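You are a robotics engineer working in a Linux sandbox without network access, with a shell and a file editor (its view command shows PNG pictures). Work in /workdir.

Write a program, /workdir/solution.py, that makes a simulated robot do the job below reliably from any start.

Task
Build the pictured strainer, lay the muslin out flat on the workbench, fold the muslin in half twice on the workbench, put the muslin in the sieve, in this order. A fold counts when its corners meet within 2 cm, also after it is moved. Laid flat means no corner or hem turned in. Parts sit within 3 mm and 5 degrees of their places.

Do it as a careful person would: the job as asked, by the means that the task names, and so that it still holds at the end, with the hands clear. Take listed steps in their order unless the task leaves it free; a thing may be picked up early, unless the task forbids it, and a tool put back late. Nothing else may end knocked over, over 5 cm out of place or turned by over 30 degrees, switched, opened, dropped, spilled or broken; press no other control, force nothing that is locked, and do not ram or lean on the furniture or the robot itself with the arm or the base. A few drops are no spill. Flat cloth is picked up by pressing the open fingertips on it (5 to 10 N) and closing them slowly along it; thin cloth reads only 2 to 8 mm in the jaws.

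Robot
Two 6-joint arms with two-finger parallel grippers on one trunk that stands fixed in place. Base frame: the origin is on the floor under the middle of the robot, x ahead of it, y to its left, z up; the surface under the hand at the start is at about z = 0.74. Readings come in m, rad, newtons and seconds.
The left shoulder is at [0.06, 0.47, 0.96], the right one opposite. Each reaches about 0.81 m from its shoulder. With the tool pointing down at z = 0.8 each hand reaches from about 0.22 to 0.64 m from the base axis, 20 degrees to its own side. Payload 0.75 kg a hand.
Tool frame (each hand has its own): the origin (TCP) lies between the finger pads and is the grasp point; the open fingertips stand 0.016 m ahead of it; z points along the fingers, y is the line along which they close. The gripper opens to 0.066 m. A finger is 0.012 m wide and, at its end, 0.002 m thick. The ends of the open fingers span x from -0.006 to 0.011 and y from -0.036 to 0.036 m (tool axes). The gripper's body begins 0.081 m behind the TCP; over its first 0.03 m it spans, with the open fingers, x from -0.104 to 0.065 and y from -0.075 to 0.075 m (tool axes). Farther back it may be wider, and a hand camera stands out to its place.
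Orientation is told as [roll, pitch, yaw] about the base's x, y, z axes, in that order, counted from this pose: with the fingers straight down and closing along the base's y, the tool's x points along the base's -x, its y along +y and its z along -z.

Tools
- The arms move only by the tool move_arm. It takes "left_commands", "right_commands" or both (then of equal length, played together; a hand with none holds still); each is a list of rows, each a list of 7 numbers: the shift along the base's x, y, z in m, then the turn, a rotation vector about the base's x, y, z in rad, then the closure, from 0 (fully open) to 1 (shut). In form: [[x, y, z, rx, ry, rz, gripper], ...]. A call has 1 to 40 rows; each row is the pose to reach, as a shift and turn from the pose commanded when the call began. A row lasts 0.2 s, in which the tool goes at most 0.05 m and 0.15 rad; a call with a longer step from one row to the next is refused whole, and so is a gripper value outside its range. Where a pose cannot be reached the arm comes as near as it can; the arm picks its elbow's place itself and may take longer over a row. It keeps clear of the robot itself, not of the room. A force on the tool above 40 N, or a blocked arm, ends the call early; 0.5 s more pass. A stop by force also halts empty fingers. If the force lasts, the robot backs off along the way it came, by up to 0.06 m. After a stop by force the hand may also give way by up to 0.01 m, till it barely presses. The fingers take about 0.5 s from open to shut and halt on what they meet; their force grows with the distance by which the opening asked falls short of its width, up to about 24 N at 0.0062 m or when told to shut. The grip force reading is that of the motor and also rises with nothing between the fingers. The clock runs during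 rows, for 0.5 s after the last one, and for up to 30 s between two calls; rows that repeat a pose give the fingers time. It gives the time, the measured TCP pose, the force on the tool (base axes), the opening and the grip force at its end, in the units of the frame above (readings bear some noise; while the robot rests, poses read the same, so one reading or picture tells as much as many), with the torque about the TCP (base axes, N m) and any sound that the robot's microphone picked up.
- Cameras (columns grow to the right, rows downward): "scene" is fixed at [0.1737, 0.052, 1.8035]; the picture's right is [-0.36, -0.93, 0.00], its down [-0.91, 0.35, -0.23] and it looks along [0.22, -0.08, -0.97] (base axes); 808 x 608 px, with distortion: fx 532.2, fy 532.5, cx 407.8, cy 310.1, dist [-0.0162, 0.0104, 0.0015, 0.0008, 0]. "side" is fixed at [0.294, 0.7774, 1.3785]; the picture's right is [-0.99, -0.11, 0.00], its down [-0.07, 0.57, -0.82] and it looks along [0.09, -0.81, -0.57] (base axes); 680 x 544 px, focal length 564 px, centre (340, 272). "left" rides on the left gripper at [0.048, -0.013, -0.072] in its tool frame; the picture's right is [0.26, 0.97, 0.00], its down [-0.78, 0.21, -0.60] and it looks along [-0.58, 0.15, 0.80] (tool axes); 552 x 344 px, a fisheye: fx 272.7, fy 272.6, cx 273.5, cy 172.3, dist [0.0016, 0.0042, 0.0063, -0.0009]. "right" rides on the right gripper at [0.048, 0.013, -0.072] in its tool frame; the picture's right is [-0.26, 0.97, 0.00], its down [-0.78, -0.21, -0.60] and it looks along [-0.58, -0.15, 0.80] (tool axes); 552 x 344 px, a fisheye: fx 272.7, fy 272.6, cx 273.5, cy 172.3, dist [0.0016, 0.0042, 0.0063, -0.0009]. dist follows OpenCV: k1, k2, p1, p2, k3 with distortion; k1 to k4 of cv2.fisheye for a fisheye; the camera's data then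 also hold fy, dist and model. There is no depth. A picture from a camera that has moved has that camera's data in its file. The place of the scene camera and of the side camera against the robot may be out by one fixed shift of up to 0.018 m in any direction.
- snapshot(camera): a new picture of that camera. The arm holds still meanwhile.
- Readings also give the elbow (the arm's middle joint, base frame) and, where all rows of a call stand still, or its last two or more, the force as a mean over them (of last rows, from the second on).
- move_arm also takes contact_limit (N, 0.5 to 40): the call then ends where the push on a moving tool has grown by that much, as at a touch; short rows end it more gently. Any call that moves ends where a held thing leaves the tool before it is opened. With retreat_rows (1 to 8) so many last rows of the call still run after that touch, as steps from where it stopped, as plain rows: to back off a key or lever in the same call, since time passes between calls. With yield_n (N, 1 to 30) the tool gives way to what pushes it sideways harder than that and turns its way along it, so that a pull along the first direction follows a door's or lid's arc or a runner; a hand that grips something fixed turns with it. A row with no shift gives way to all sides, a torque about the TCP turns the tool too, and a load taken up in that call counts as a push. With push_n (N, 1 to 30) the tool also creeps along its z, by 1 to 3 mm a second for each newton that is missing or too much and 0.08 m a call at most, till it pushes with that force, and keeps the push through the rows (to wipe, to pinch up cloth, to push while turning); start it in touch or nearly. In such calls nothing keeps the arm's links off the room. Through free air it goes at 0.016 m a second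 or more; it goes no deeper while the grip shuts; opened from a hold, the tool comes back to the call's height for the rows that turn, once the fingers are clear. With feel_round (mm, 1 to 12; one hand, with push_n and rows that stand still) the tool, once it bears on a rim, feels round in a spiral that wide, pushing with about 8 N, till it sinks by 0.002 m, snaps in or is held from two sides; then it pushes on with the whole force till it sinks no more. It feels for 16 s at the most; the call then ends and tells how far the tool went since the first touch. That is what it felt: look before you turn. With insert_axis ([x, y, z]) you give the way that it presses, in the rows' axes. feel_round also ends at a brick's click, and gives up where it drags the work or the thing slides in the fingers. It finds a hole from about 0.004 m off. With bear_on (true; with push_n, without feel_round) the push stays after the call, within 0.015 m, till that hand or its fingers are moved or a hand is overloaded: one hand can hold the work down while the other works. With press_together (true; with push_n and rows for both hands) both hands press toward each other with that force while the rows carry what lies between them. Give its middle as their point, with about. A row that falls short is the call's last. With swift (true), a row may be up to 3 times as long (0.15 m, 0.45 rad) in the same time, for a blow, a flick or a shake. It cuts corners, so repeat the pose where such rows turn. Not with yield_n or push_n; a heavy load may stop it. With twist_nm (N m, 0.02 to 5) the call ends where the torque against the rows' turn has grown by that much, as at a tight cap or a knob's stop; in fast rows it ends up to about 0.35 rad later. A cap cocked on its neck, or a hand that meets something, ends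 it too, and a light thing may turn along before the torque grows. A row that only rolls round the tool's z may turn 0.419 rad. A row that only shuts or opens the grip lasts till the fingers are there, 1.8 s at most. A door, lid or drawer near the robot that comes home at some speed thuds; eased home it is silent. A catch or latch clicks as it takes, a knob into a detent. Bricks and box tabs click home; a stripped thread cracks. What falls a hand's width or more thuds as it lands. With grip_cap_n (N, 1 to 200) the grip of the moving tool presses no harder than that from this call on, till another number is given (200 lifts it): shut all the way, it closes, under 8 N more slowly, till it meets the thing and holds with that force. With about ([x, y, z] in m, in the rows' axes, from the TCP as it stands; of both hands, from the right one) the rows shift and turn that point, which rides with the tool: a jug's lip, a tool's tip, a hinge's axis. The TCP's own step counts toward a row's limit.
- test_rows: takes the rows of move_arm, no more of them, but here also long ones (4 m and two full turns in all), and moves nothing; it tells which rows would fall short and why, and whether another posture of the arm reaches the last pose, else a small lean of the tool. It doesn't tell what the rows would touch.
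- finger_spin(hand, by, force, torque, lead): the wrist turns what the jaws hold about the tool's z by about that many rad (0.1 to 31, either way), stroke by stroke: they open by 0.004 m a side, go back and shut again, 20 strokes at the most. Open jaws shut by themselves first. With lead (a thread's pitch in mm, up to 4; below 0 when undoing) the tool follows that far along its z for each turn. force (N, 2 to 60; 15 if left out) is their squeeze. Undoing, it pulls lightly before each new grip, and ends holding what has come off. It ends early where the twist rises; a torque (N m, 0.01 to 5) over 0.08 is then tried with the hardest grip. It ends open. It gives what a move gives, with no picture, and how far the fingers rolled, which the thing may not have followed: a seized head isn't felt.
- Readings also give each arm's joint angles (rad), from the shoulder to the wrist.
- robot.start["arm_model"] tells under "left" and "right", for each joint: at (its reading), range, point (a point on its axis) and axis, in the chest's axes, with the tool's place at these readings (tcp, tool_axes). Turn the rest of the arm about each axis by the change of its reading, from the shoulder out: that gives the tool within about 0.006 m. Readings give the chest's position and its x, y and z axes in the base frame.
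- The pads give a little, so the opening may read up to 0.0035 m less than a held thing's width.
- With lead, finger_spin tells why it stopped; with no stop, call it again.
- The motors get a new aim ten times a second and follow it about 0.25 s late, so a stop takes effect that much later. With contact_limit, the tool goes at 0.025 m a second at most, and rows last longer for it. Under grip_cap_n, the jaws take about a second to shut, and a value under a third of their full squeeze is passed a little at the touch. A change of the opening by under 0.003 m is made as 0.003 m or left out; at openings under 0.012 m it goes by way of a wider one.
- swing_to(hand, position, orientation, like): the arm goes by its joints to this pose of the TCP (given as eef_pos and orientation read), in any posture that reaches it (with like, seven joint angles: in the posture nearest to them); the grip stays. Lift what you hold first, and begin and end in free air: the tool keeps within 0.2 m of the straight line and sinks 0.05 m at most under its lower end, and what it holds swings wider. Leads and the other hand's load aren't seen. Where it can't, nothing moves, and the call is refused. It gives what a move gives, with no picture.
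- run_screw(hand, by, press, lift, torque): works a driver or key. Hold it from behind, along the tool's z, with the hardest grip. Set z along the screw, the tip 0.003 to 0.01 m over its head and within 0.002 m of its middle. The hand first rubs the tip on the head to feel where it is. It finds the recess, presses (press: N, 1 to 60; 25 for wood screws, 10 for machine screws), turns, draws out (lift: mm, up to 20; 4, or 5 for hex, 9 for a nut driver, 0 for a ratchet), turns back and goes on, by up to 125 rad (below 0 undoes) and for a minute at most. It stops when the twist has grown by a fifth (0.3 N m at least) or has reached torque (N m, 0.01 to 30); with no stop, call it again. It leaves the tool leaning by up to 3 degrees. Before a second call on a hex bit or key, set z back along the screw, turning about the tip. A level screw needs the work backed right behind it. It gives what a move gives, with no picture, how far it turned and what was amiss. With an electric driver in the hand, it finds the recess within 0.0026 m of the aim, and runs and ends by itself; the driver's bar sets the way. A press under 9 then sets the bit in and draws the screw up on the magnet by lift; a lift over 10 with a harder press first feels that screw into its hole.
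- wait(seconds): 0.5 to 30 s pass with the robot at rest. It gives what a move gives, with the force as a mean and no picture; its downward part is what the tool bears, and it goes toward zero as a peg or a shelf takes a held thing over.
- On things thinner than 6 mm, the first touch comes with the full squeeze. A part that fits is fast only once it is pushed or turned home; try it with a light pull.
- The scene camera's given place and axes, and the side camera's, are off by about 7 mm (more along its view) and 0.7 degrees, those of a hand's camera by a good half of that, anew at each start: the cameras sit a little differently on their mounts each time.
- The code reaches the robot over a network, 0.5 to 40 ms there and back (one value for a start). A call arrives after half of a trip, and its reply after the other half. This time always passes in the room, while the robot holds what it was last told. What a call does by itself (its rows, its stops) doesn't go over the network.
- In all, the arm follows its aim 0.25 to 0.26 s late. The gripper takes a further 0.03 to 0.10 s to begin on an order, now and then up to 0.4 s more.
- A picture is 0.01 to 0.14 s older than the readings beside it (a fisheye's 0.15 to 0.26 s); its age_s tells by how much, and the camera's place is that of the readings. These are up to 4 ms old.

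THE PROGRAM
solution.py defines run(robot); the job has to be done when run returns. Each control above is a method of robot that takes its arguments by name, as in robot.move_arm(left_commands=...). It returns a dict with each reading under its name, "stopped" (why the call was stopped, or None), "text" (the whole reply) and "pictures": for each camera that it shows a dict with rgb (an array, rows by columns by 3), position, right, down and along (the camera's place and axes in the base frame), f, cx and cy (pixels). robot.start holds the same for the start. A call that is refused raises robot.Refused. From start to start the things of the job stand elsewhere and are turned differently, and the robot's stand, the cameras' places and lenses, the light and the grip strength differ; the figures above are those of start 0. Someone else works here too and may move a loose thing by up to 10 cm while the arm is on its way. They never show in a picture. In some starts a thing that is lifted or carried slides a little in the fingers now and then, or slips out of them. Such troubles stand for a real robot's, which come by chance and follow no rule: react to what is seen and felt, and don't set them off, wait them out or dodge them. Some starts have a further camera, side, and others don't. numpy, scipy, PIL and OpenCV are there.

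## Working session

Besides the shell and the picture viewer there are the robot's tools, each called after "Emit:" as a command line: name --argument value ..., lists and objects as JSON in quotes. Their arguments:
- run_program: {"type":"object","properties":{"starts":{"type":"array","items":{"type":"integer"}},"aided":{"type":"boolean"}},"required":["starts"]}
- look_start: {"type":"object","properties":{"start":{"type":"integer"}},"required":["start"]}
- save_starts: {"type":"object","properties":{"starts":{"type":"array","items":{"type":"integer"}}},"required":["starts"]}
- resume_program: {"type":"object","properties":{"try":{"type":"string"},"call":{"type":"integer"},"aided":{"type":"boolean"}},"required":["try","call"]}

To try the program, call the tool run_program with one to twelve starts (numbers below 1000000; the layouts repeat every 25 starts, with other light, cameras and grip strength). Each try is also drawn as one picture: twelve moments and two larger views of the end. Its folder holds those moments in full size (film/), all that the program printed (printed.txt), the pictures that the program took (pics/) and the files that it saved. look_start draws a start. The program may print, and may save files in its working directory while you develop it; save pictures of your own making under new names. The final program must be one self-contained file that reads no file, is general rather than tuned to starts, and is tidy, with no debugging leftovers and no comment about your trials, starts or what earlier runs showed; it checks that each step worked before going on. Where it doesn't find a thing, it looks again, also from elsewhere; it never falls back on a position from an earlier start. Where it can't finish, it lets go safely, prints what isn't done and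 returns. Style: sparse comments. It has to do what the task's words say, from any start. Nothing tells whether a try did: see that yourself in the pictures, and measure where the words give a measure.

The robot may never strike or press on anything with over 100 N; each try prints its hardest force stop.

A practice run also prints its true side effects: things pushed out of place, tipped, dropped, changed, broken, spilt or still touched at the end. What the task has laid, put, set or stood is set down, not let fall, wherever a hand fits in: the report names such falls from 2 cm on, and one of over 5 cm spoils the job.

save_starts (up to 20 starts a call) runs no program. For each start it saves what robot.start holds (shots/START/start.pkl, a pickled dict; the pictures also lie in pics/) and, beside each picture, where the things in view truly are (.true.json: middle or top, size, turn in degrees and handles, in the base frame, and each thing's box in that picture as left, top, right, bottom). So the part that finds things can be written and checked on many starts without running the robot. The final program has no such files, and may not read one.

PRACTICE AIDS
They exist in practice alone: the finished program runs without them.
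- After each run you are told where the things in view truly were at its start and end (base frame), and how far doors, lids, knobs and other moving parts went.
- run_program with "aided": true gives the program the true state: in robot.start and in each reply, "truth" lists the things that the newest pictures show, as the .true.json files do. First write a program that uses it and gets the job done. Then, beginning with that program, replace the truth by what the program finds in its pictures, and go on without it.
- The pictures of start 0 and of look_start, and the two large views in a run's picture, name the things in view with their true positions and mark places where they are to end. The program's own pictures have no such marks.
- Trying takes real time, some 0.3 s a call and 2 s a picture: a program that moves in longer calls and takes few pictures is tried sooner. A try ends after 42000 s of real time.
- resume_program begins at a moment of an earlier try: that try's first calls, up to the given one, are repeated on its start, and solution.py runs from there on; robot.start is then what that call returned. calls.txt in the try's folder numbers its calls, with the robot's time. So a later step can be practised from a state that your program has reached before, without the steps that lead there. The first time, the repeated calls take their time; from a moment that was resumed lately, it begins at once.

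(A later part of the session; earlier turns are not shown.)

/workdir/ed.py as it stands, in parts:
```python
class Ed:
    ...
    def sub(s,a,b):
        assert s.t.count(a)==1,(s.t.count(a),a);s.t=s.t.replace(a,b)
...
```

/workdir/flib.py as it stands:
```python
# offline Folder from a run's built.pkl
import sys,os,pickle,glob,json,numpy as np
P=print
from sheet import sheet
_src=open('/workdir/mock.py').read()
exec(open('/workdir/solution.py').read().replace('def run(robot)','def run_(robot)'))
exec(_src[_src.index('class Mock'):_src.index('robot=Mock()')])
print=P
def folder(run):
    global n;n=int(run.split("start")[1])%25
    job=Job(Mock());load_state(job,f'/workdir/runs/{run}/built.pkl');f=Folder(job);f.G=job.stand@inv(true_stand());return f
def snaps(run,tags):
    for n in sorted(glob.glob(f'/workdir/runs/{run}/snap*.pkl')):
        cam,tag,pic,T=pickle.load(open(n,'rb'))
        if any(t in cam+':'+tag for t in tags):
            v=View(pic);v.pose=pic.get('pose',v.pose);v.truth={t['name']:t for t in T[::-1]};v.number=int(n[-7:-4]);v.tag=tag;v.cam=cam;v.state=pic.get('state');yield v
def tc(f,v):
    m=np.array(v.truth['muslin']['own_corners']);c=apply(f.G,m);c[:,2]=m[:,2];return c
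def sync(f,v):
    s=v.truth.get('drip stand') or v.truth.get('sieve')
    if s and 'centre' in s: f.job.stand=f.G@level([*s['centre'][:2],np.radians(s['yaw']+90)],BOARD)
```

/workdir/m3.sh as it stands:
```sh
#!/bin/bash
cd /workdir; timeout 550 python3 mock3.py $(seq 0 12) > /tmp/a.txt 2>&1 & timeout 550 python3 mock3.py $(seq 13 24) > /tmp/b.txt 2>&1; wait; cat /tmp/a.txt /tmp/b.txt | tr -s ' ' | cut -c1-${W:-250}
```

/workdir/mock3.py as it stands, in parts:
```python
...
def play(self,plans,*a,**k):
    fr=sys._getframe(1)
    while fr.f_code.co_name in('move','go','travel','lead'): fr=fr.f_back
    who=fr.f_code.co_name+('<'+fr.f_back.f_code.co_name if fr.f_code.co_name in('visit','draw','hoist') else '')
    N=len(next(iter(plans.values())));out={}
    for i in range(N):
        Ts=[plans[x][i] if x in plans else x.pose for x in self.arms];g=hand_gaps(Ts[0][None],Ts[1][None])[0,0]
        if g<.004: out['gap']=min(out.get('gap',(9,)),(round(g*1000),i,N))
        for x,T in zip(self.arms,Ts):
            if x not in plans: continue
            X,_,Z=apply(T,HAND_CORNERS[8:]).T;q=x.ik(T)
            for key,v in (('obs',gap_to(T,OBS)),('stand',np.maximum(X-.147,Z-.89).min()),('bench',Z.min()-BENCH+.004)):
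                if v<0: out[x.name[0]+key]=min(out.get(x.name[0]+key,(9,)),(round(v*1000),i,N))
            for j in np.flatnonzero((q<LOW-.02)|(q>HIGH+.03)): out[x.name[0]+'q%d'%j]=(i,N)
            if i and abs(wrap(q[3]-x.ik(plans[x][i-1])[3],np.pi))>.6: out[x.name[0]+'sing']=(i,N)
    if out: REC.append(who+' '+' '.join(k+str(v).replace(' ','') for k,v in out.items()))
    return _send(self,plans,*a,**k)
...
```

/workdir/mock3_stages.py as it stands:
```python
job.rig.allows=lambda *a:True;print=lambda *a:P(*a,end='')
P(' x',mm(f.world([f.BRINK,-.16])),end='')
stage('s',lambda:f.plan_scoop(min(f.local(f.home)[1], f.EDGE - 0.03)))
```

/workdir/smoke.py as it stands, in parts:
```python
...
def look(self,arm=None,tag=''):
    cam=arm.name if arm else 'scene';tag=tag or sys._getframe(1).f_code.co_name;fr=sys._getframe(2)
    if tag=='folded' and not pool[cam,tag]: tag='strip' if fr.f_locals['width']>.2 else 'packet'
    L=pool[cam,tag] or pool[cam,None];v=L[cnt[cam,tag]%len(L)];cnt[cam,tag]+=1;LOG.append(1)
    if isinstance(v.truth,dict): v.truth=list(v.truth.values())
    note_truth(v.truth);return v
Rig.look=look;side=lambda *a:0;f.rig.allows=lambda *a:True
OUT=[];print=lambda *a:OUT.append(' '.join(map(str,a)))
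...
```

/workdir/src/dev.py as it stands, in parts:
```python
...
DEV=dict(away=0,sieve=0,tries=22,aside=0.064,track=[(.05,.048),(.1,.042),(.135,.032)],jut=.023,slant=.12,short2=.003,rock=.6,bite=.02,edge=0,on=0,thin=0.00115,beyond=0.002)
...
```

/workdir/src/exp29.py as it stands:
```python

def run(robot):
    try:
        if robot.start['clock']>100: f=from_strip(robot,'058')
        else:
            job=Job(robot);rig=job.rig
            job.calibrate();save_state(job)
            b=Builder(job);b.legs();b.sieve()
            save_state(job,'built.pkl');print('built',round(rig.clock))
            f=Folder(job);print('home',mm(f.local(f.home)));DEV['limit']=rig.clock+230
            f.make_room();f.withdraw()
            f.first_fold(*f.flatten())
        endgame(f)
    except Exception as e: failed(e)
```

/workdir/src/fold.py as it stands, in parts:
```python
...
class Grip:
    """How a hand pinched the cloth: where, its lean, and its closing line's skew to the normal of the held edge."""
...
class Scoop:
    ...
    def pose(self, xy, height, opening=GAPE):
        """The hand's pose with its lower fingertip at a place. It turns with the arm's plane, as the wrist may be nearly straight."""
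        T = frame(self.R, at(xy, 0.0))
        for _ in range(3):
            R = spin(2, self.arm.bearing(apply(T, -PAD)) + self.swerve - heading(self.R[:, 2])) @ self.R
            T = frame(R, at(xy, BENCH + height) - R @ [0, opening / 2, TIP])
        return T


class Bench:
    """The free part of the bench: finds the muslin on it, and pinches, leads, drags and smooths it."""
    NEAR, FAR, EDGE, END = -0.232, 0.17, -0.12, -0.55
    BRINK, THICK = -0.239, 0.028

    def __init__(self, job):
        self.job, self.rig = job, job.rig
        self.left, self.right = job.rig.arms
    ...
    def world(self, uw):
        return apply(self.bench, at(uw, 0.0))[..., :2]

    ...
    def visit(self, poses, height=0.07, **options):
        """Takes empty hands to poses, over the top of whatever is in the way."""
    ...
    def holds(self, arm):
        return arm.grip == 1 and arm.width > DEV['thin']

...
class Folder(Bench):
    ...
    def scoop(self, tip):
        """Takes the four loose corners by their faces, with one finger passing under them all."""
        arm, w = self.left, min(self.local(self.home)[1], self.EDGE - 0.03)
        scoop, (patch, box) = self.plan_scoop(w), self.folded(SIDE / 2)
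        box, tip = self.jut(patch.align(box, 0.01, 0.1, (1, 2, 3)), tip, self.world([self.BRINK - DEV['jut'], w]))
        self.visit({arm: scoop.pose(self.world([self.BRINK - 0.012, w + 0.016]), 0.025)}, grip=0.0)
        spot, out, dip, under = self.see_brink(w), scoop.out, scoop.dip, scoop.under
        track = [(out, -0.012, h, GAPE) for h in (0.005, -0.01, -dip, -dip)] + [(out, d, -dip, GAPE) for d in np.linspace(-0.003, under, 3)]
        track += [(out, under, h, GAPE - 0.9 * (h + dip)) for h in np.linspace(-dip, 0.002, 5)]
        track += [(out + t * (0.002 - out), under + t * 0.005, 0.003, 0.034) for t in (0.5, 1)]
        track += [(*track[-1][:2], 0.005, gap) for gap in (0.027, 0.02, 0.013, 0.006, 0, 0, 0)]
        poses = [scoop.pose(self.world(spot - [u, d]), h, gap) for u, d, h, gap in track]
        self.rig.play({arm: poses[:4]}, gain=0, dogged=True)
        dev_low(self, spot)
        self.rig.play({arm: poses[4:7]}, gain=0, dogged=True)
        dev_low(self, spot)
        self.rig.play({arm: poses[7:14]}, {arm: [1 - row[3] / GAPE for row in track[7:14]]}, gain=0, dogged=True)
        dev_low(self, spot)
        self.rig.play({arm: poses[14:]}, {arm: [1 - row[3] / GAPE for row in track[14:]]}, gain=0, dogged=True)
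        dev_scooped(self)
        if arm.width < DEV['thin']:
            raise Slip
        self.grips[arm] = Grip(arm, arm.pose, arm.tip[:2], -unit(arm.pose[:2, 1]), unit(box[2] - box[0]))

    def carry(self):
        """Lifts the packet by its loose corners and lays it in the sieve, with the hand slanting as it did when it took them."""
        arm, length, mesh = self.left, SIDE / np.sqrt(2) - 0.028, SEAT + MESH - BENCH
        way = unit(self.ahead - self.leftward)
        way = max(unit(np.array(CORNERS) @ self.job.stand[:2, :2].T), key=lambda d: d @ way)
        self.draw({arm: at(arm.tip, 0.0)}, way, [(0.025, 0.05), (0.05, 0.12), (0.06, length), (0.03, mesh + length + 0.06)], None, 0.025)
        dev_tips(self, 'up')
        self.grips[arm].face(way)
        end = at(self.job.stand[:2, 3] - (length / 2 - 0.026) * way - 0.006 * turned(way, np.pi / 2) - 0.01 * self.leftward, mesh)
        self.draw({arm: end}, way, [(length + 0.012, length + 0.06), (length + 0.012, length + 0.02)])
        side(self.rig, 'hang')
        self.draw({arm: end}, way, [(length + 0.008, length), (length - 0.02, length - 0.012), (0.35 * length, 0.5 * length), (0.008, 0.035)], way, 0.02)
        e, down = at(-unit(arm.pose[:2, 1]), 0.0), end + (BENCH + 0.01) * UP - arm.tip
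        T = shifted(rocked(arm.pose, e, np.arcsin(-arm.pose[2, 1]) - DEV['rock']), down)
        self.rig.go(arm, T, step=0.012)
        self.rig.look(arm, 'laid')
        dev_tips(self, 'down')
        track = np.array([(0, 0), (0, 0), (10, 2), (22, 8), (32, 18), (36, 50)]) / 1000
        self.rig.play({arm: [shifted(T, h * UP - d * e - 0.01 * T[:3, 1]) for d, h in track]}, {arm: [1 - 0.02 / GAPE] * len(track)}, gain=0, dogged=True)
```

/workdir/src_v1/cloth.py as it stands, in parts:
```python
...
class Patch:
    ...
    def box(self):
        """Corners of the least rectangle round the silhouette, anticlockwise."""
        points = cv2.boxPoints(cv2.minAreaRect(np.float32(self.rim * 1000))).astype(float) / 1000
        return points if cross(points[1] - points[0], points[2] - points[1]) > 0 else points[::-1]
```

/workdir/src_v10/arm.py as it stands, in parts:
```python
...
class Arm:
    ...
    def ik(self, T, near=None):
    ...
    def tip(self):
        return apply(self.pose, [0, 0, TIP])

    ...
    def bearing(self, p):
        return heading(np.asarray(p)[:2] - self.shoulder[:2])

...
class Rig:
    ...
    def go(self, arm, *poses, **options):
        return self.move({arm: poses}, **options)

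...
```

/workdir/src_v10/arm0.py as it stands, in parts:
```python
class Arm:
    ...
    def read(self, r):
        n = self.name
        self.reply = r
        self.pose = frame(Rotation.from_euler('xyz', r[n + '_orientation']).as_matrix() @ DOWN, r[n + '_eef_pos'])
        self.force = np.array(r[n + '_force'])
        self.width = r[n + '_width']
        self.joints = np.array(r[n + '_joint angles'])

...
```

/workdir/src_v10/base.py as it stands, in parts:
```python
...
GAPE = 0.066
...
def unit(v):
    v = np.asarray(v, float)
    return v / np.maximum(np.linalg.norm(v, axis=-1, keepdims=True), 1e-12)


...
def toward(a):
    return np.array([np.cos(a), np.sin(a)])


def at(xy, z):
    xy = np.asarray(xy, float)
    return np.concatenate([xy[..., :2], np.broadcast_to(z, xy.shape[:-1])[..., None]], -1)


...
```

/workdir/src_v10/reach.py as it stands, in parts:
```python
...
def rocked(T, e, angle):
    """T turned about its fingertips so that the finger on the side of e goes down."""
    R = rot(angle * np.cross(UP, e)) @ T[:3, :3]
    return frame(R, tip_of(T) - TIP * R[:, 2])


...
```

```bash
cd /workdir && cp mock3_main.py mock3_stages.py && sed -n '/class Mock/,/robot=Mock()/p' mock.py && W=330 ./m3.sh
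```

```text
class Mock:
    class Refused(Exception): pass
    def __init__(s):
        s.start=pickle.load(open(f'/workdir/shots/{n%25}/start.pkl','rb'));s.r={k:v for k,v in s.start.items() if k!='pictures'};s.arms={a:Arm(a,s.start) for a in('left','right')};s.T={a:x.told for a,x in s.arms.items()};s.k=0;s.r['clock']=0
    def put(s,a,T,g=None):
        s.T[a]=T;A=s.arms[a];q=A.ik(shifted(T,T[:3,:3]@PAD),A.q);q=q-A.sag(q)-A.bias;A.q=q;M=A.fk(q);M=shifted(M,-M[:3,:3]@PAD)
        s.r[a+'_eef_pos']=M[:3,3];s.r[a+'_orientation']=Rotation.from_matrix(M[:3,:3]@DOWN).as_euler('xyz');s.r[a+'_joint angles']=np.insert(q*[-A.side,1,1,-A.side,1,-A.side],2,0)
        if g is not None: s.r[a+'_width']=max((1-g)*GAPE,.0017)
    def move_arm(s,**k):
        for a in s.arms:
            rows=k.get(a+'_commands')
            if rows:
                R=np.array(rows);assert len(R)<=40 and norm(np.diff(np.vstack([np.zeros(3),R[:,:3]]),axis=0)).max()<(.1501 if k.get('swift') else .0501) and R[:,6].max()<=1 and R[:,6].min()>=0
                s.put(a,frame(rot(R[-1,3:6])@s.T[a][:3,:3],s.T[a][:3,3]+R[-1,:3]),R[-1,6]);m=len(R)
        s.r['clock']+=.2*m+.5;return dict(s.r,stopped=None,text='')
    def swing_to(s,hand,position,orientation,like):
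        s.put(hand,frame(Rotation.from_euler('xyz',orientation).as_matrix()@DOWN,position));return dict(s.r,stopped=None,text='')
    def wait(s,seconds): return dict(s.r,stopped=None,text='')
    def snapshot(s,camera):
        if camera=='side': raise s.Refused()
        if camera!='scene': return dict(pictures={camera:s.start['pictures'][camera]})
        x=snaps[min(s.k,len(snaps)-1)];s.k+=1
        return dict(pictures={camera:x[2]},truth=x[3])
robot=Mock();job=Job(robot);load_state(job,f'/workdir/states/{n}.pkl');job.park()
0 [-208 -166] room stance [0.68 0.78 0.2 0. ] [ 15 26 17 146] [-0. 0.11 -1.85] rock 0.6 [-0.7 0.9 -0.6]
 carry: scoop lbench(-7,2,4) | scoop lbench(-7,0,3) | scoop lbench(-7,0,7) lstand(-3,4,7) t2
1 [-216 -142] room stance [0.45 0.98 0. 0. ] [ 8 23 19 167] [ 0. -0.13 -1.57] rock 0.6 [-0.5 0.9 -0.6]
 carry: scoop lbench(-8,2,4) | scoop lbench(-8,0,3) | scoop lbench(-8,0,7) | scoop lbench(-7,4,7) t2
2 [-216 -238] stance [0.52 0.98 0. 0. ] [ 8 23 19 148] [ 0. -0.54 -1.57] rock 0.6 [-0.7 0.8 -0.1]
 carry: visit<scoop lq5(12,17) lsing(13,17) | scoop lbench(-8,2,4) | scoop lbench(-8,0,3) | scoop lbench(-8,0,7) | scoop lbench(-7,4,7) | draw<carry lsing(2,20) t1
3 [-216 -142] room stance [0.39 0.98 0. 0. ] [ 11 23 20 178] [ 0. -0.11 -1.57] rock 0.6 [-0.5 0.9 -0.6]
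 carry: scoop lbench(-8,2,4) | scoop lbench(-8,0,3) | scoop lbench(-8,0,7) | scoop lbench(-7,4,7) t2
4 [-188 -182] stance [0.62 0.78 0.15 0. ] [ 14 27 17 161] [ 0. -0.06 -1.78] rock 0.6 [-0.7 0.7 -0.5]
 carry: visit<scoop lsing(23,25) | scoop lbench(-6,2,4) | scoop lbench(-6,0,3) | scoop lbench(-6,0,7) t2
5 [-192 -182] stance [0.72 0.78 0.15 0. ] [ 10 27 17 154] [ 0. -0.24 -1.78] rock 0.6 [-0.8 0.8 -0.4]
 carry: scoop lbench(-6,2,4) | scoop lbench(-6,0,3) | scoop lbench(-6,0,7) | draw<carry lsing(1,24) t2
6 [-216 -142] room stance [0.54 0.78 0.15 0. ] [ 17 27 18 156] [-0. 0.26 -1.78] rock 0.6 [-0.6 0.9 -0.6]
 carry: scoop lbench(-6,2,4) | scoop lbench(-6,0,3) | scoop lbench(-6,0,7) t2
7 [-212 -154] room stance [0.3 0.82 0. 0. ] [ 15 27 18 148] [-0. 0.07 -1.57] rock 0.6 [-0.6 0.8 -0.4]
 carry: scoop lbench(-4,2,4) | scoop lbench(-4,0,3) | scoop lbench(-4,0,7) t2
8 [-212 -158] room stance [0.39 0.78 0. 0. ] [ 13 27 17 146] [-0. 0.07 -1.57] rock 0.6 [-0.6 0.9 -0.4]
 carry: scoop lbench(-3,2,4) | scoop lbench(-3,0,3) | scoop lbench(-3,0,7) t2
9 [-212 -142] room stance [ 0.68 0.58 0.25 -0.2 ] [ 14 16 5 146] [-0.26 0.56 -1.59] rock 0.61 [-0.7 1. -0.7]
 carry: scoop lstand(-1,4,7) | scoop lstand(-1,4,7) | draw<carry lbench(-1,4,24) t2
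10 [-188 -182] stance [0.6 0.7 0.15 0. ] [ 14 23 12 145] [-0. 0.1 -1.8] ROOM -3 rock 0.6 [-0.7 0.7 -0.5]
 carry: scoop lstand(-2,4,7) | scoop lstand(0,4,7) | draw<carry lobs(-6,4,24) t2
11 [-192 -206] stance [0.68 0.78 0.15 0. ] [ 11 27 17 161] [ 0. -0.19 -1.78] rock 0.59 [-0.8 0.8 -0.3]
 carry: scoop lbench(-6,2,4) | scoop lbench(-6,0,3) | scoop lbench(-6,0,7) | draw<carry lsing(1,20) t2
12 [-216 -142] room stance [0.69 0.78 0.15 0. ] [ 11 27 17 156] [-0. 0.12 -1.78] rock 0.6 [-0.6 0.9 -0.7]
 carry: scoop lbench(-6,2,4) | scoop lbench(-6,0,3) | scoop lbench(-6,0,7) t2
13 [-188 -182] stance [0.55 0.78 0.15 0. ] [ 16 27 18 150] [ 0. -0.07 -1.78] rock 0.6 [-0.8 0.7 -0.4]
 carry: visit<scoop lsing(19,21) | scoop lbench(-6,2,4) | scoop lbench(-6,0,3) | scoop lbench(-6,0,7) t2
14 [-208 -202] stance [0.72 0.78 0.15 0. ] [ 10 27 16 165] [ 0. -0.23 -1.78] rock 0.59 [-0.8 0.8 -0.3]
 carry: visit<scoop lsing(19,22) | scoop lbench(-6,2,4) | scoop lbench(-6,0,3) | scoop lbench(-6,0,7) t2
15 [-216 -142] room stance [0.38 0.82 0.05 0. ] [ 16 27 18 156] [-0. 0.23 -1.64] rock 0.59 [-0.6 0.9 -0.6]
 carry: scoop lbench(-5,2,4) | scoop lbench(-5,0,3) | scoop lbench(-5,0,7) t2
16 [-212 -206] stance [0.68 0.78 0.15 0. ] [ 11 27 17 160] [ 0. -0.23 -1.78] rock 0.6 [-0.8 0.8 -0.3]
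 carry: scoop lbench(-6,2,4) | scoop lbench(-6,0,3) | scoop lbench(-6,0,7) t2
17 [-188 -182] stance [0.37 0.82 0.05 0. ] [ 16 27 18 146] [ 0. -0.08 -1.64] rock 0.6 [-0.7 0.7 -0.4]
 carry: visit<scoop lsing(22,24) | scoop lbench(-5,2,4) | scoop lbench(-5,0,3) | scoop lbench(-5,0,7) t2
18 [-188 -182] room stance [0.68 0.7 0.2 0. ] [ 14 23 12 145] [-0. 0.2 -1.88] rock 0.6 [-0.7 0.8 -0.5]
 carry: scoop lstand(-2,4,7) | scoop lstand(-2,4,7) t2
19 [-200 -174] room stance [0.6 0.78 0.15 0. ] [ 15 27 17 149] [-0. 0.09 -1.78] rock 0.6 [-0.7 0.9 -0.5]
 carry: scoop lbench(-6,2,4) | scoop lbench(-6,0,3) | scoop lbench(-6,0,7) t2
20 [-196 -182] stance [0.74 0.78 0.15 0. ] [ 9 27 16 150] [ 0. -0.29 -1.78] ROOM -2 rock 0.6 [-0.8 0.8 -0.3]
 carry: visit<scoop lsing(25,28) | scoop lbench(-6,2,4) | scoop lbench(-6,0,3) | scoop lbench(-6,0,7) | draw<carry lsing(1,27) lobs(0,5,27) t2
21 [-192 -202] stance [0.58 0.66 0.15 0. ] [ 14 21 9 146] [-0. 0.23 -1.81] rock 0.59 [-0.7 0.7 -0.5]
 carry: scoop lstand(-1,4,7) t2
22 [-212 -154] room stance [0.74 0.78 0.15 0. ] [ 9 27 16 151] [-0. 0.01 -1.78] rock 0.6 [-0.6 0.9 -0.6]
 carry: visit<scoop lsing(24,25) | scoop lbench(-6,2,4) | scoop lbench(-6,0,3) | scoop lbench(-6,0,7) t2
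23 [-204 -186] stance [0.38 0.82 0.05 0. ] [ 16 27 18 152] [ 0. -0.11 -1.64] rock 0.6 [-0.7 0.7 -0.3]
 carry: visit<scoop lq5(15,18) lsing(16,18) | scoop lbench(-5,2,4) | scoop lbench(-5,0,3) | scoop lbench(-5,0,7) t1
24 [-192 -182] room stance [0.65 0.78 0.15 0. ] [ 13 27 17 151] [-0. 0.01 -1.78] rock 0.6 [-0.7 0.9 -0.5]
 carry: visit<scoop lsing(25,26) | scoop lbench(-6,2,4) | scoop lbench(-6,0,3) | scoop lbench(-6,0,7) t2
```

```bash
cd /workdir && for s in 27 30 35 38 43 46 47; do t=$(grep RAW1 runs/058_start$s/log.txt | head -1); echo "$s $t"; tt=$(echo $t | cut -d' ' -f2); awk -v t=$tt '{print}' runs/058_start$s/calls.txt | grep -E " ($tt|$((tt-1))|$((tt+1))|$((tt+2))|$((tt+3))|$((tt+4))|$((tt+5))|$((tt+6)))\.[0-9]" | cut -c1-70 | tr '\n' ';'; echo; done
```

```text
27 RAW1 324 L [23  4] R [14 16] z [ 6 14  2  1] # 106
242 323.6 s move_arm;243 323.6 s snapshot;244 327.5 s move_arm;245 328.3 s swing_to;246 329.0 s swing_to;247 329.1 s snapshot;
30 RAW1 310 L [0 3] R [ 7 13] z [ 1 11  2  1] # 110
249 310.1 s move_arm;250 310.1 s snapshot;251 314.6 s move_arm;252 314.6 s snapshot;
35 RAW1 346 L [5 0] R [ 9 21] z [3 4 2 1] # 107
249 345.8 s move_arm;250 345.8 s snapshot;251 350.4 s move_arm;252 350.4 s snapshot;
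38 RAW1 358 L [9 4] R [13 11] z [3 5 2 1] # 114
264 357.0 s snapshot;265 357.0 s snapshot;266 358.5 s move_arm;267 358.5 s snapshot;268 363.0 s move_arm;269 363.0 s snapshot;
43 RAW1 362 L [7 1] R [-1 19] z [ 4 13 10  1] # 111
254 361.8 s move_arm;255 361.8 s snapshot;256 367.0 s move_arm;257 367.0 s snapshot;
46 RAW1 378 L [10  1] R [23 23] z [10 10  7  1] # 117
278 377.8 s move_arm;279 377.8 s snapshot;280 382.7 s move_arm;281 383.5 s swing_to;282 384.2 s swing_to;283 384.2 s snapshot;
47 RAW1 375 L [ 19 -12] R [ 9 19] z [ 1 12  5  1] # 108
253 374.7 s move_arm;254 374.7 s snapshot;255 379.1 s move_arm;256 379.1 s snapshot;257 381.8 s move_arm;
```

```bash
cd /workdir && cat > e7.py <<'EOF'
from ed import *
with Ed('fold.py') as e:
    e.sub('''        return T


class Bench:''','''        return T

    def bent(self, xy, height, opening=GAPE):
        """The same, but so upright that the wrist is free to roll."""
        T = self.pose(xy, height, opening)
        poses = [rocked(T, at(toward(self.arm.bearing(xy)), 0.0), angle) for angle in np.arange(0, 0.9, 0.05)]
        return next((T for T in poses if self.arm.ik(T)[4] > 0.5), poses[-1])


class Bench:''')
    e.sub('''        self.visit({arm: scoop.pose(self.world([self.BRINK - 0.012, w + 0.016]), 0.025)}, grip=0.0)
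''','''        beside, inward = self.world([self.BRINK - 0.012, w + 0.016]), unit(box[2] - box[0])
        self.visit({arm: scoop.bent(beside, 0.07)}, grip=0.0)
        self.rig.go(arm, scoop.pose(beside, 0.025))
''')
    e.sub('''        if arm.width < DEV['thin']:
            raise Slip
        self.grips[arm] = Grip(arm, arm.pose, arm.tip[:2], -unit(arm.pose[:2, 1]), unit(box[2] - box[0]))
''','''        self.grips[arm] = grip = Grip(arm, arm.pose, arm.tip[:2], -unit(arm.pose[:2, 1]), inward)
        if not self.holds(arm):
            raise Slip
        self.rig.go(arm, scoop.pose(grip.p + 0.02 * inward, 0.05, 0), scoop.bent(grip.p + 0.04 * inward, 0.12, 0), step=0.025)
''')
    e.sub('''[(0.025, 0.05), (0.05, 0.12), (0.06, length), (0.03, mesh + length + 0.06)], None, 0.025)''','''[(0.01, length), (0, mesh + length + 0.06)], None, 0.025)''')
EOF
python3 e7.py && ./mk.sh src/dev.py src/exp29.py && sed -i "s/('bench',Z.min()-BENCH+.004))/('bench',Z.min()-BENCH+.004+.02*(who=='scoop')))/" mock3.py && W=330 ./m3.sh | sed 's/stance.*\] rock/rock/' | grep -B1 -E "^ " 
```

```text
0 [-208 -166] room rock 0.6 [-0.7 0.9 -0.6]
 carry: scoop lstand(-3,4,7) t2
--
9 [-212 -142] room rock 0.61 [-0.7 1. -0.7]
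 carry: scoop lstand(-1,4,7) | scoop lstand(-1,4,7) t2
10 [-188 -182] rock 0.59 [-0.7 0.7 -0.5]
 carry: scoop lstand(-2,4,7) | scoop lstand(0,4,7) t2
--
18 [-188 -182] room rock 0.59 [-0.7 0.8 -0.5]
 carry: scoop lstand(-2,4,7) | scoop lstand(-2,4,7) t2
--
21 [-192 -202] rock 0.59 [-0.7 0.7 -0.5]
 carry: scoop lstand(-1,4,7) t2
```

```bash
cd /workdir && for r in 058_start35 058_start38 058_start47; do timeout 250 python3 smoke.py $r 2>&1 | tail -3 | cut -c1-900; done
```

```text
  tip [ 0 -1]
FAIL AttributeError("'Mock' object has no attribute 'test_rows'") [('run_', 2536), ('endgame', 2517), ('scoop', 2322), ('plan_scoop', 2277), ('allows', 578)]

  tip [-12   7]
FAIL AttributeError("'Mock' object has no attribute 'test_rows'") [('run_', 2536), ('endgame', 2517), ('scoop', 2322), ('plan_scoop', 2277), ('allows', 578)]

  tip [-5 -2]
FAIL AttributeError("'Mock' object has no attribute 'test_rows'") [('run_', 2536), ('endgame', 2517), ('scoop', 2322), ('plan_scoop', 2277), ('allows', 578)]
```

```bash
cd /workdir && sed -i 's/f.rig.allows=lambda \*a:True/Rig.allows=lambda *a:True\n_jut=Folder.jut\ndef jut(s,b,t,g):\n    try: return _jut(s,b,t,g)\n    except Slip: P("jutslip");return b,t\nFolder.jut=jut/' smoke.py && for r in 058_start35 058_start38; do timeout 250 python3 smoke.py $r 2>&1 | tail -3 | cut -c1-900; done; grep -n "would fall short" -r runs/04[0-9]*/log.txt runs/05*/log.txt runs/00*/printed.txt 2>/dev/null | head -3
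```

```text
  folded [133   5 144   3] [0 0 2 0] [3 3 3 3]
FAIL Slip() [('run_', 2536), ('endgame', 2517), ('scoop', 2322), ('folded', 2224)]

  folded [133   2 142   2] [2 1 3 0] [6 5 4 3]
FAIL Slip() [('run_', 2536), ('endgame', 2517), ('scoop', 2322), ('folded', 2224)]

runs/049_start9/log.txt:1:left 0.15 left hand would fall short: row 10, 11, 12, 13, 14, 15, 16, 17, 18, 19, 20, 21, 22, 23, 24, 25, 26, 27, 28, 29, 30, 31 (row 10: the arm would meet the robot's body; short by 0.006 m and 0.0 rad; no clear posture reaches the last pose from here)
runs/049_start9/log.txt:2:left 0.05 left hand would fall short: row 10, 11, 12, 13, 14, 15, 16, 17, 18, 19, 20, 21, 22, 23, 24, 25, 26, 27, 28, 29, 30, 31 (row 10: the arm would meet the robot's body; short by 0.006 m and 0.0 rad; no clear posture reaches the last p
runs/049_start9/log.txt:3:left -0.05 left hand would fall short: row 10, 11, 12, 13, 14, 15, 16, 17, 18, 19, 20, 21, 22, 23, 24, 25, 26, 27, 28, 29, 30, 31 (row 10: the arm would meet the robot's body; short by 0.006 m and 0.0 rad; no clear posture reaches the last p
```

```bash
cd /workdir && python3 - <<'EOF'
t=open('smoke.py').read()
t=t.replace("if tag=='folded' and not pool[cam,tag]: tag='strip' if fr.f_locals['width']>.2 else 'packet'","if tag=='folded' and fr.f_locals['width']<.2: tag='fold2'")
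open('smoke.py','w').write(t)
EOF
for r in 058_start35 058_start38; do timeout 250 python3 smoke.py $r 2>&1 | tail -3 | cut -c1-900; done
```

```text
DOWN 254 [145 215] [-5 -1] [15  5] [ 0 -2] z [163 182 181 164] gap 21 24 # 76
END 259 [-52  59] [-2 13] [14  6] [  1 -14] z [146 157 163 163] gap 27 28 # 78

DOWN 276 [115 211] [-1 -3] [ -1 -16] [-21 -11] z [153 166 173 150] gap 24 31 # 77
END 281 [-77  33] [ 2 16] [ 0 19] [-18 -14] z [144 144 159 147] gap 38 40 # 79
```

Emit:
resume_program --try "058_start30" --call 251 --aided true

```text
start 30: the program ran to its end; ended at 393 s after 79 calls; force stops 6, the hardest at 61 N; side effects: none; picture: runs/059_start30/film.png
truly, at the start (base frame, m): bamboo leg middle [0.338, 0.324, 0.81], turned 89.0 degrees; bamboo leg middle [0.336, 0.264, 0.81], turned 89.0 degrees; bamboo leg middle [0.335, 0.204, 0.81], turned 89.0 degrees; bamboo leg middle [0.334, 0.144, 0.81], turned 89.0 degrees; sieve middle [0.551, 0.4, 0.772], turned 178.0 degrees; muslin middle [0.461, -0.12, 0.76], its own corners [[0.552, -0.113, 0.741], [0.5, -0.052, 0.741], [0.399, -0.062, 0.741], [0.477, -0.2, 0.741]], 21% lying open; workbench top [0.599, -0.096, 0.74], turned 89.0 degrees; sieve top [0.551, 0.4, 0.772], turned -2.0 degrees; drip stand middle [0.495, 0.171, 0.771], turned -91.0 degrees; parts board middle [0.462, 0.292, 0.75], turned -91.0 degrees; basket middle [0.374, -0.462, 0.765], turned -91.0 degrees
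truly, at the end (base frame, m): bamboo leg middle [0.578, 0.261, 0.816], turned 115.0 degrees; bamboo leg middle [0.4, 0.086, 0.816], turned 49.0 degrees; bamboo leg middle [0.402, 0.262, 0.816], turned 108.0 degrees; sieve middle [0.489, 0.173, 0.883], turned 179.0 degrees; muslin middle [0.496, 0.057, 0.824], its own corners [[0.446, 0.153, 0.884], [0.445, 0.03, 0.742], [0.524, 0.043, 0.742], [0.528, 0.041, 0.792]], 16% lying open; workbench top [0.599, -0.096, 0.74], turned 89.0 degrees; sieve top [0.489, 0.173, 0.883], turned 89.0 degrees; basket middle [0.374, -0.462, 0.765], turned -91.0 degrees; parts board middle [0.462, 0.292, 0.75], turned -91.0 degrees; steel platter middle [0.549, -0.465, 0.752], turned -91.0 degrees; drip stand middle [0.489, 0.173, 0.771], turned -91.0 degrees; small balance middle [0.482, -0.679, 0.772], turned -91.0 degrees; yellow key middle [0.403, -0.727, 0.773], slid to -0.0 (shut 0.0, open 0.002)
truly, parts that move: yellow key slides from 0 (shut) to 2 (open) mm: -0 at the start, -0 to -0 on the way, -0 at the end
```

Emit:
resume_program --try "058_start35" --call 251 --aided true

```text
start 35: the program ran to its end; ended at 429 s after 80 calls; force stops 0; side effects: none; picture: runs/060_start35/film.png
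truly, at the start (base frame, m): bamboo leg middle [0.309, 0.25, 0.81], turned 92.0 degrees; bamboo leg middle [0.311, 0.19, 0.81], turned 92.0 degrees; bamboo leg middle [0.313, 0.13, 0.81], turned 92.0 degrees; bamboo leg middle [0.315, 0.07, 0.81], turned 92.0 degrees; sieve middle [0.451, 0.341, 0.772], turned -172.0 degrees; muslin middle [0.468, -0.16, 0.757], its own corners [[0.566, -0.152, 0.741], [0.506, -0.091, 0.741], [0.41, -0.083, 0.742], [0.453, -0.269, 0.743]], 27% lying open; workbench top [0.592, -0.156, 0.74], turned 92.0 degrees; sieve top [0.451, 0.341, 0.772], turned 8.0 degrees; parts board middle [0.435, 0.224, 0.75], turned -88.0 degrees; drip stand middle [0.474, 0.105, 0.771], turned -88.0 degrees
truly, at the end (base frame, m): bamboo leg middle [0.563, 0.02, 0.816], turned 149.0 degrees; bamboo leg middle [0.556, 0.196, 0.816], turned 113.0 degrees; bamboo leg middle [0.38, 0.188, 0.816], turned 103.0 degrees; bamboo leg middle [0.388, 0.013, 0.816], turned 85.0 degrees; sieve middle [0.472, 0.104, 0.883], turned -177.0 degrees; muslin middle [0.489, 0.06, 0.891], its own corners [[0.411, 0.13, 0.898], [0.429, 0.128, 0.891], [0.417, 0.131, 0.887], [0.481, -0.01, 0.818]], 30% lying open; workbench top [0.592, -0.156, 0.74], turned 92.0 degrees; sieve top [0.472, 0.104, 0.883], turned 93.0 degrees; basket middle [0.387, -0.533, 0.765], turned -88.0 degrees; parts board middle [0.435, 0.223, 0.75], turned -88.0 degrees; steel platter middle [0.562, -0.527, 0.752], turned -88.0 degrees; drip stand middle [0.472, 0.104, 0.771], turned -87.0 degrees; small balance middle [0.506, -0.744, 0.772], turned -88.0 degrees; yellow key middle [0.43, -0.797, 0.773], slid to -0.0 (shut 0.0, open 0.002)
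truly, parts that move: yellow key slides from 0 (shut) to 2 (open) mm: -0 at the start, -0 to -0 on the way, -0 at the end
```

Emit:
resume_program --try "058_start38" --call 268 --aided true

```text
start 38: the program ran to its end; ended at 443 s after 83 calls; force stops 2, the hardest at 49 N; side effects: none; picture: runs/061_start38/film.png
truly, at the start (base frame, m): bamboo leg middle [0.296, 0.266, 0.81], turned 97.0 degrees; bamboo leg middle [0.303, 0.206, 0.81], turned 97.0 degrees; bamboo leg middle [0.31, 0.147, 0.81], turned 97.0 degrees; bamboo leg middle [0.317, 0.087, 0.81], turned 97.0 degrees; sieve middle [0.535, 0.38, 0.772], turned 8.0 degrees; muslin middle [0.517, -0.193, 0.76], its own corners [[0.613, -0.18, 0.748], [0.549, -0.131, 0.741], [0.449, -0.156, 0.741], [0.525, -0.291, 0.741]], 21% lying open; workbench top [0.611, -0.116, 0.74], turned 97.0 degrees; sieve top [0.535, 0.38, 0.772], turned -172.0 degrees; drip stand middle [0.472, 0.135, 0.771], turned -83.0 degrees; parts board middle [0.424, 0.25, 0.75], turned -83.0 degrees; leaflet middle [0.817, 0.154, 0.873], turned -83.0 degrees
truly, at the end (base frame, m): bamboo leg middle [0.563, 0.061, 0.816], turned 156.0 degrees; bamboo leg middle [0.544, 0.236, 0.816], turned 105.0 degrees; bamboo leg middle [0.388, 0.041, 0.816], turned 74.0 degrees; bamboo leg middle [0.369, 0.216, 0.816], turned 119.0 degrees; sieve middle [0.465, 0.138, 0.883], turned 7.0 degrees; muslin middle [0.469, 0.095, 0.891], its own corners [[0.382, 0.157, 0.891], [0.384, 0.158, 0.89], [0.415, 0.166, 0.884], [0.456, 0.023, 0.828]], 31% lying open; workbench top [0.611, -0.116, 0.74], turned 97.0 degrees; sieve top [0.465, 0.138, 0.883], turned 97.0 degrees; basket middle [0.435, -0.508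, 0.765], turned -83.0 degrees; parts board middle [0.424, 0.251, 0.75], turned -84.0 degrees; steel platter middle [0.609, -0.488, 0.752], turned -83.0 degrees; drip stand middle [0.466, 0.138, 0.771], turned -84.0 degrees; small balance middle [0.571, -0.709, 0.772], turned -83.0 degrees; yellow key middle [0.499, -0.768, 0.773], slid to -0.0 (shut 0.0, open 0.002)
truly, parts that move: yellow key slides from 0 (shut) to 2 (open) mm: -0 at the start, -0 to -0 on the way, -0 at the end
```

Emit:
resume_program --try "058_start43" --call 256 --aided true

```text
start 43: the program ran to its end; ended at 447 s after 80 calls; force stops 2, the hardest at 45 N; side effects: none; picture: runs/062_start43/film.png
truly, at the start (base frame, m): bamboo leg middle [0.305, 0.212, 0.81], turned 92.0 degrees; bamboo leg middle [0.308, 0.152, 0.81], turned 92.0 degrees; bamboo leg middle [0.311, 0.092, 0.81], turned 92.0 degrees; bamboo leg middle [0.313, 0.032, 0.81], turned 92.0 degrees; sieve middle [0.461, 0.309, 0.772], turned -88.0 degrees; muslin middle [0.503, -0.208, 0.759], its own corners [[0.592, -0.267, 0.741], [0.567, -0.175, 0.741], [0.454, -0.118, 0.742], [0.482, -0.303, 0.741]], 27% lying open; workbench top [0.592, -0.191, 0.74], turned 92.0 degrees; sieve top [0.461, 0.309, 0.772], turned 92.0 degrees; parts board middle [0.432, 0.188, 0.75], turned -88.0 degrees; drip stand middle [0.472, 0.069, 0.771], turned -88.0 degrees; basket middle [0.389, -0.57, 0.765], turned -88.0 degrees
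truly, at the end (base frame, m): bamboo leg middle [0.606, 0.216, 0.816], turned 103.0 degrees; bamboo leg middle [0.433, 0.037, 0.816], turned 85.0 degrees; bamboo leg middle [0.43, 0.214, 0.816], turned 99.0 degrees; sieve middle [0.52, 0.127, 0.883], turned -89.0 degrees; muslin middle [0.507, 0.058, 0.869], its own corners [[0.437, 0.157, 0.896], [0.44, 0.153, 0.894], [0.448, 0.019, 0.783], [0.446, 0.014, 0.784]], 28% lying open; workbench top [0.592, -0.191, 0.74], turned 92.0 degrees; sieve top [0.52, 0.127, 0.883], turned 91.0 degrees; basket middle [0.389, -0.57, 0.765], turned -88.0 degrees; parts board middle [0.432, 0.188, 0.75], turned -88.0 degrees; steel platter middle [0.564, -0.562, 0.752], turned -88.0 degrees; drip stand middle [0.519, 0.127, 0.771], turned -89.0 degrees; small balance middle [0.511, -0.78, 0.772], turned -88.0 degrees; yellow key middle [0.435, -0.833, 0.773], slid to -0.0 (shut 0.0, open 0.002)
truly, parts that move: yellow key slides from 0 (shut) to 2 (open) mm: -0 at the start, -0 to -0 on the way, -0 at the end
```

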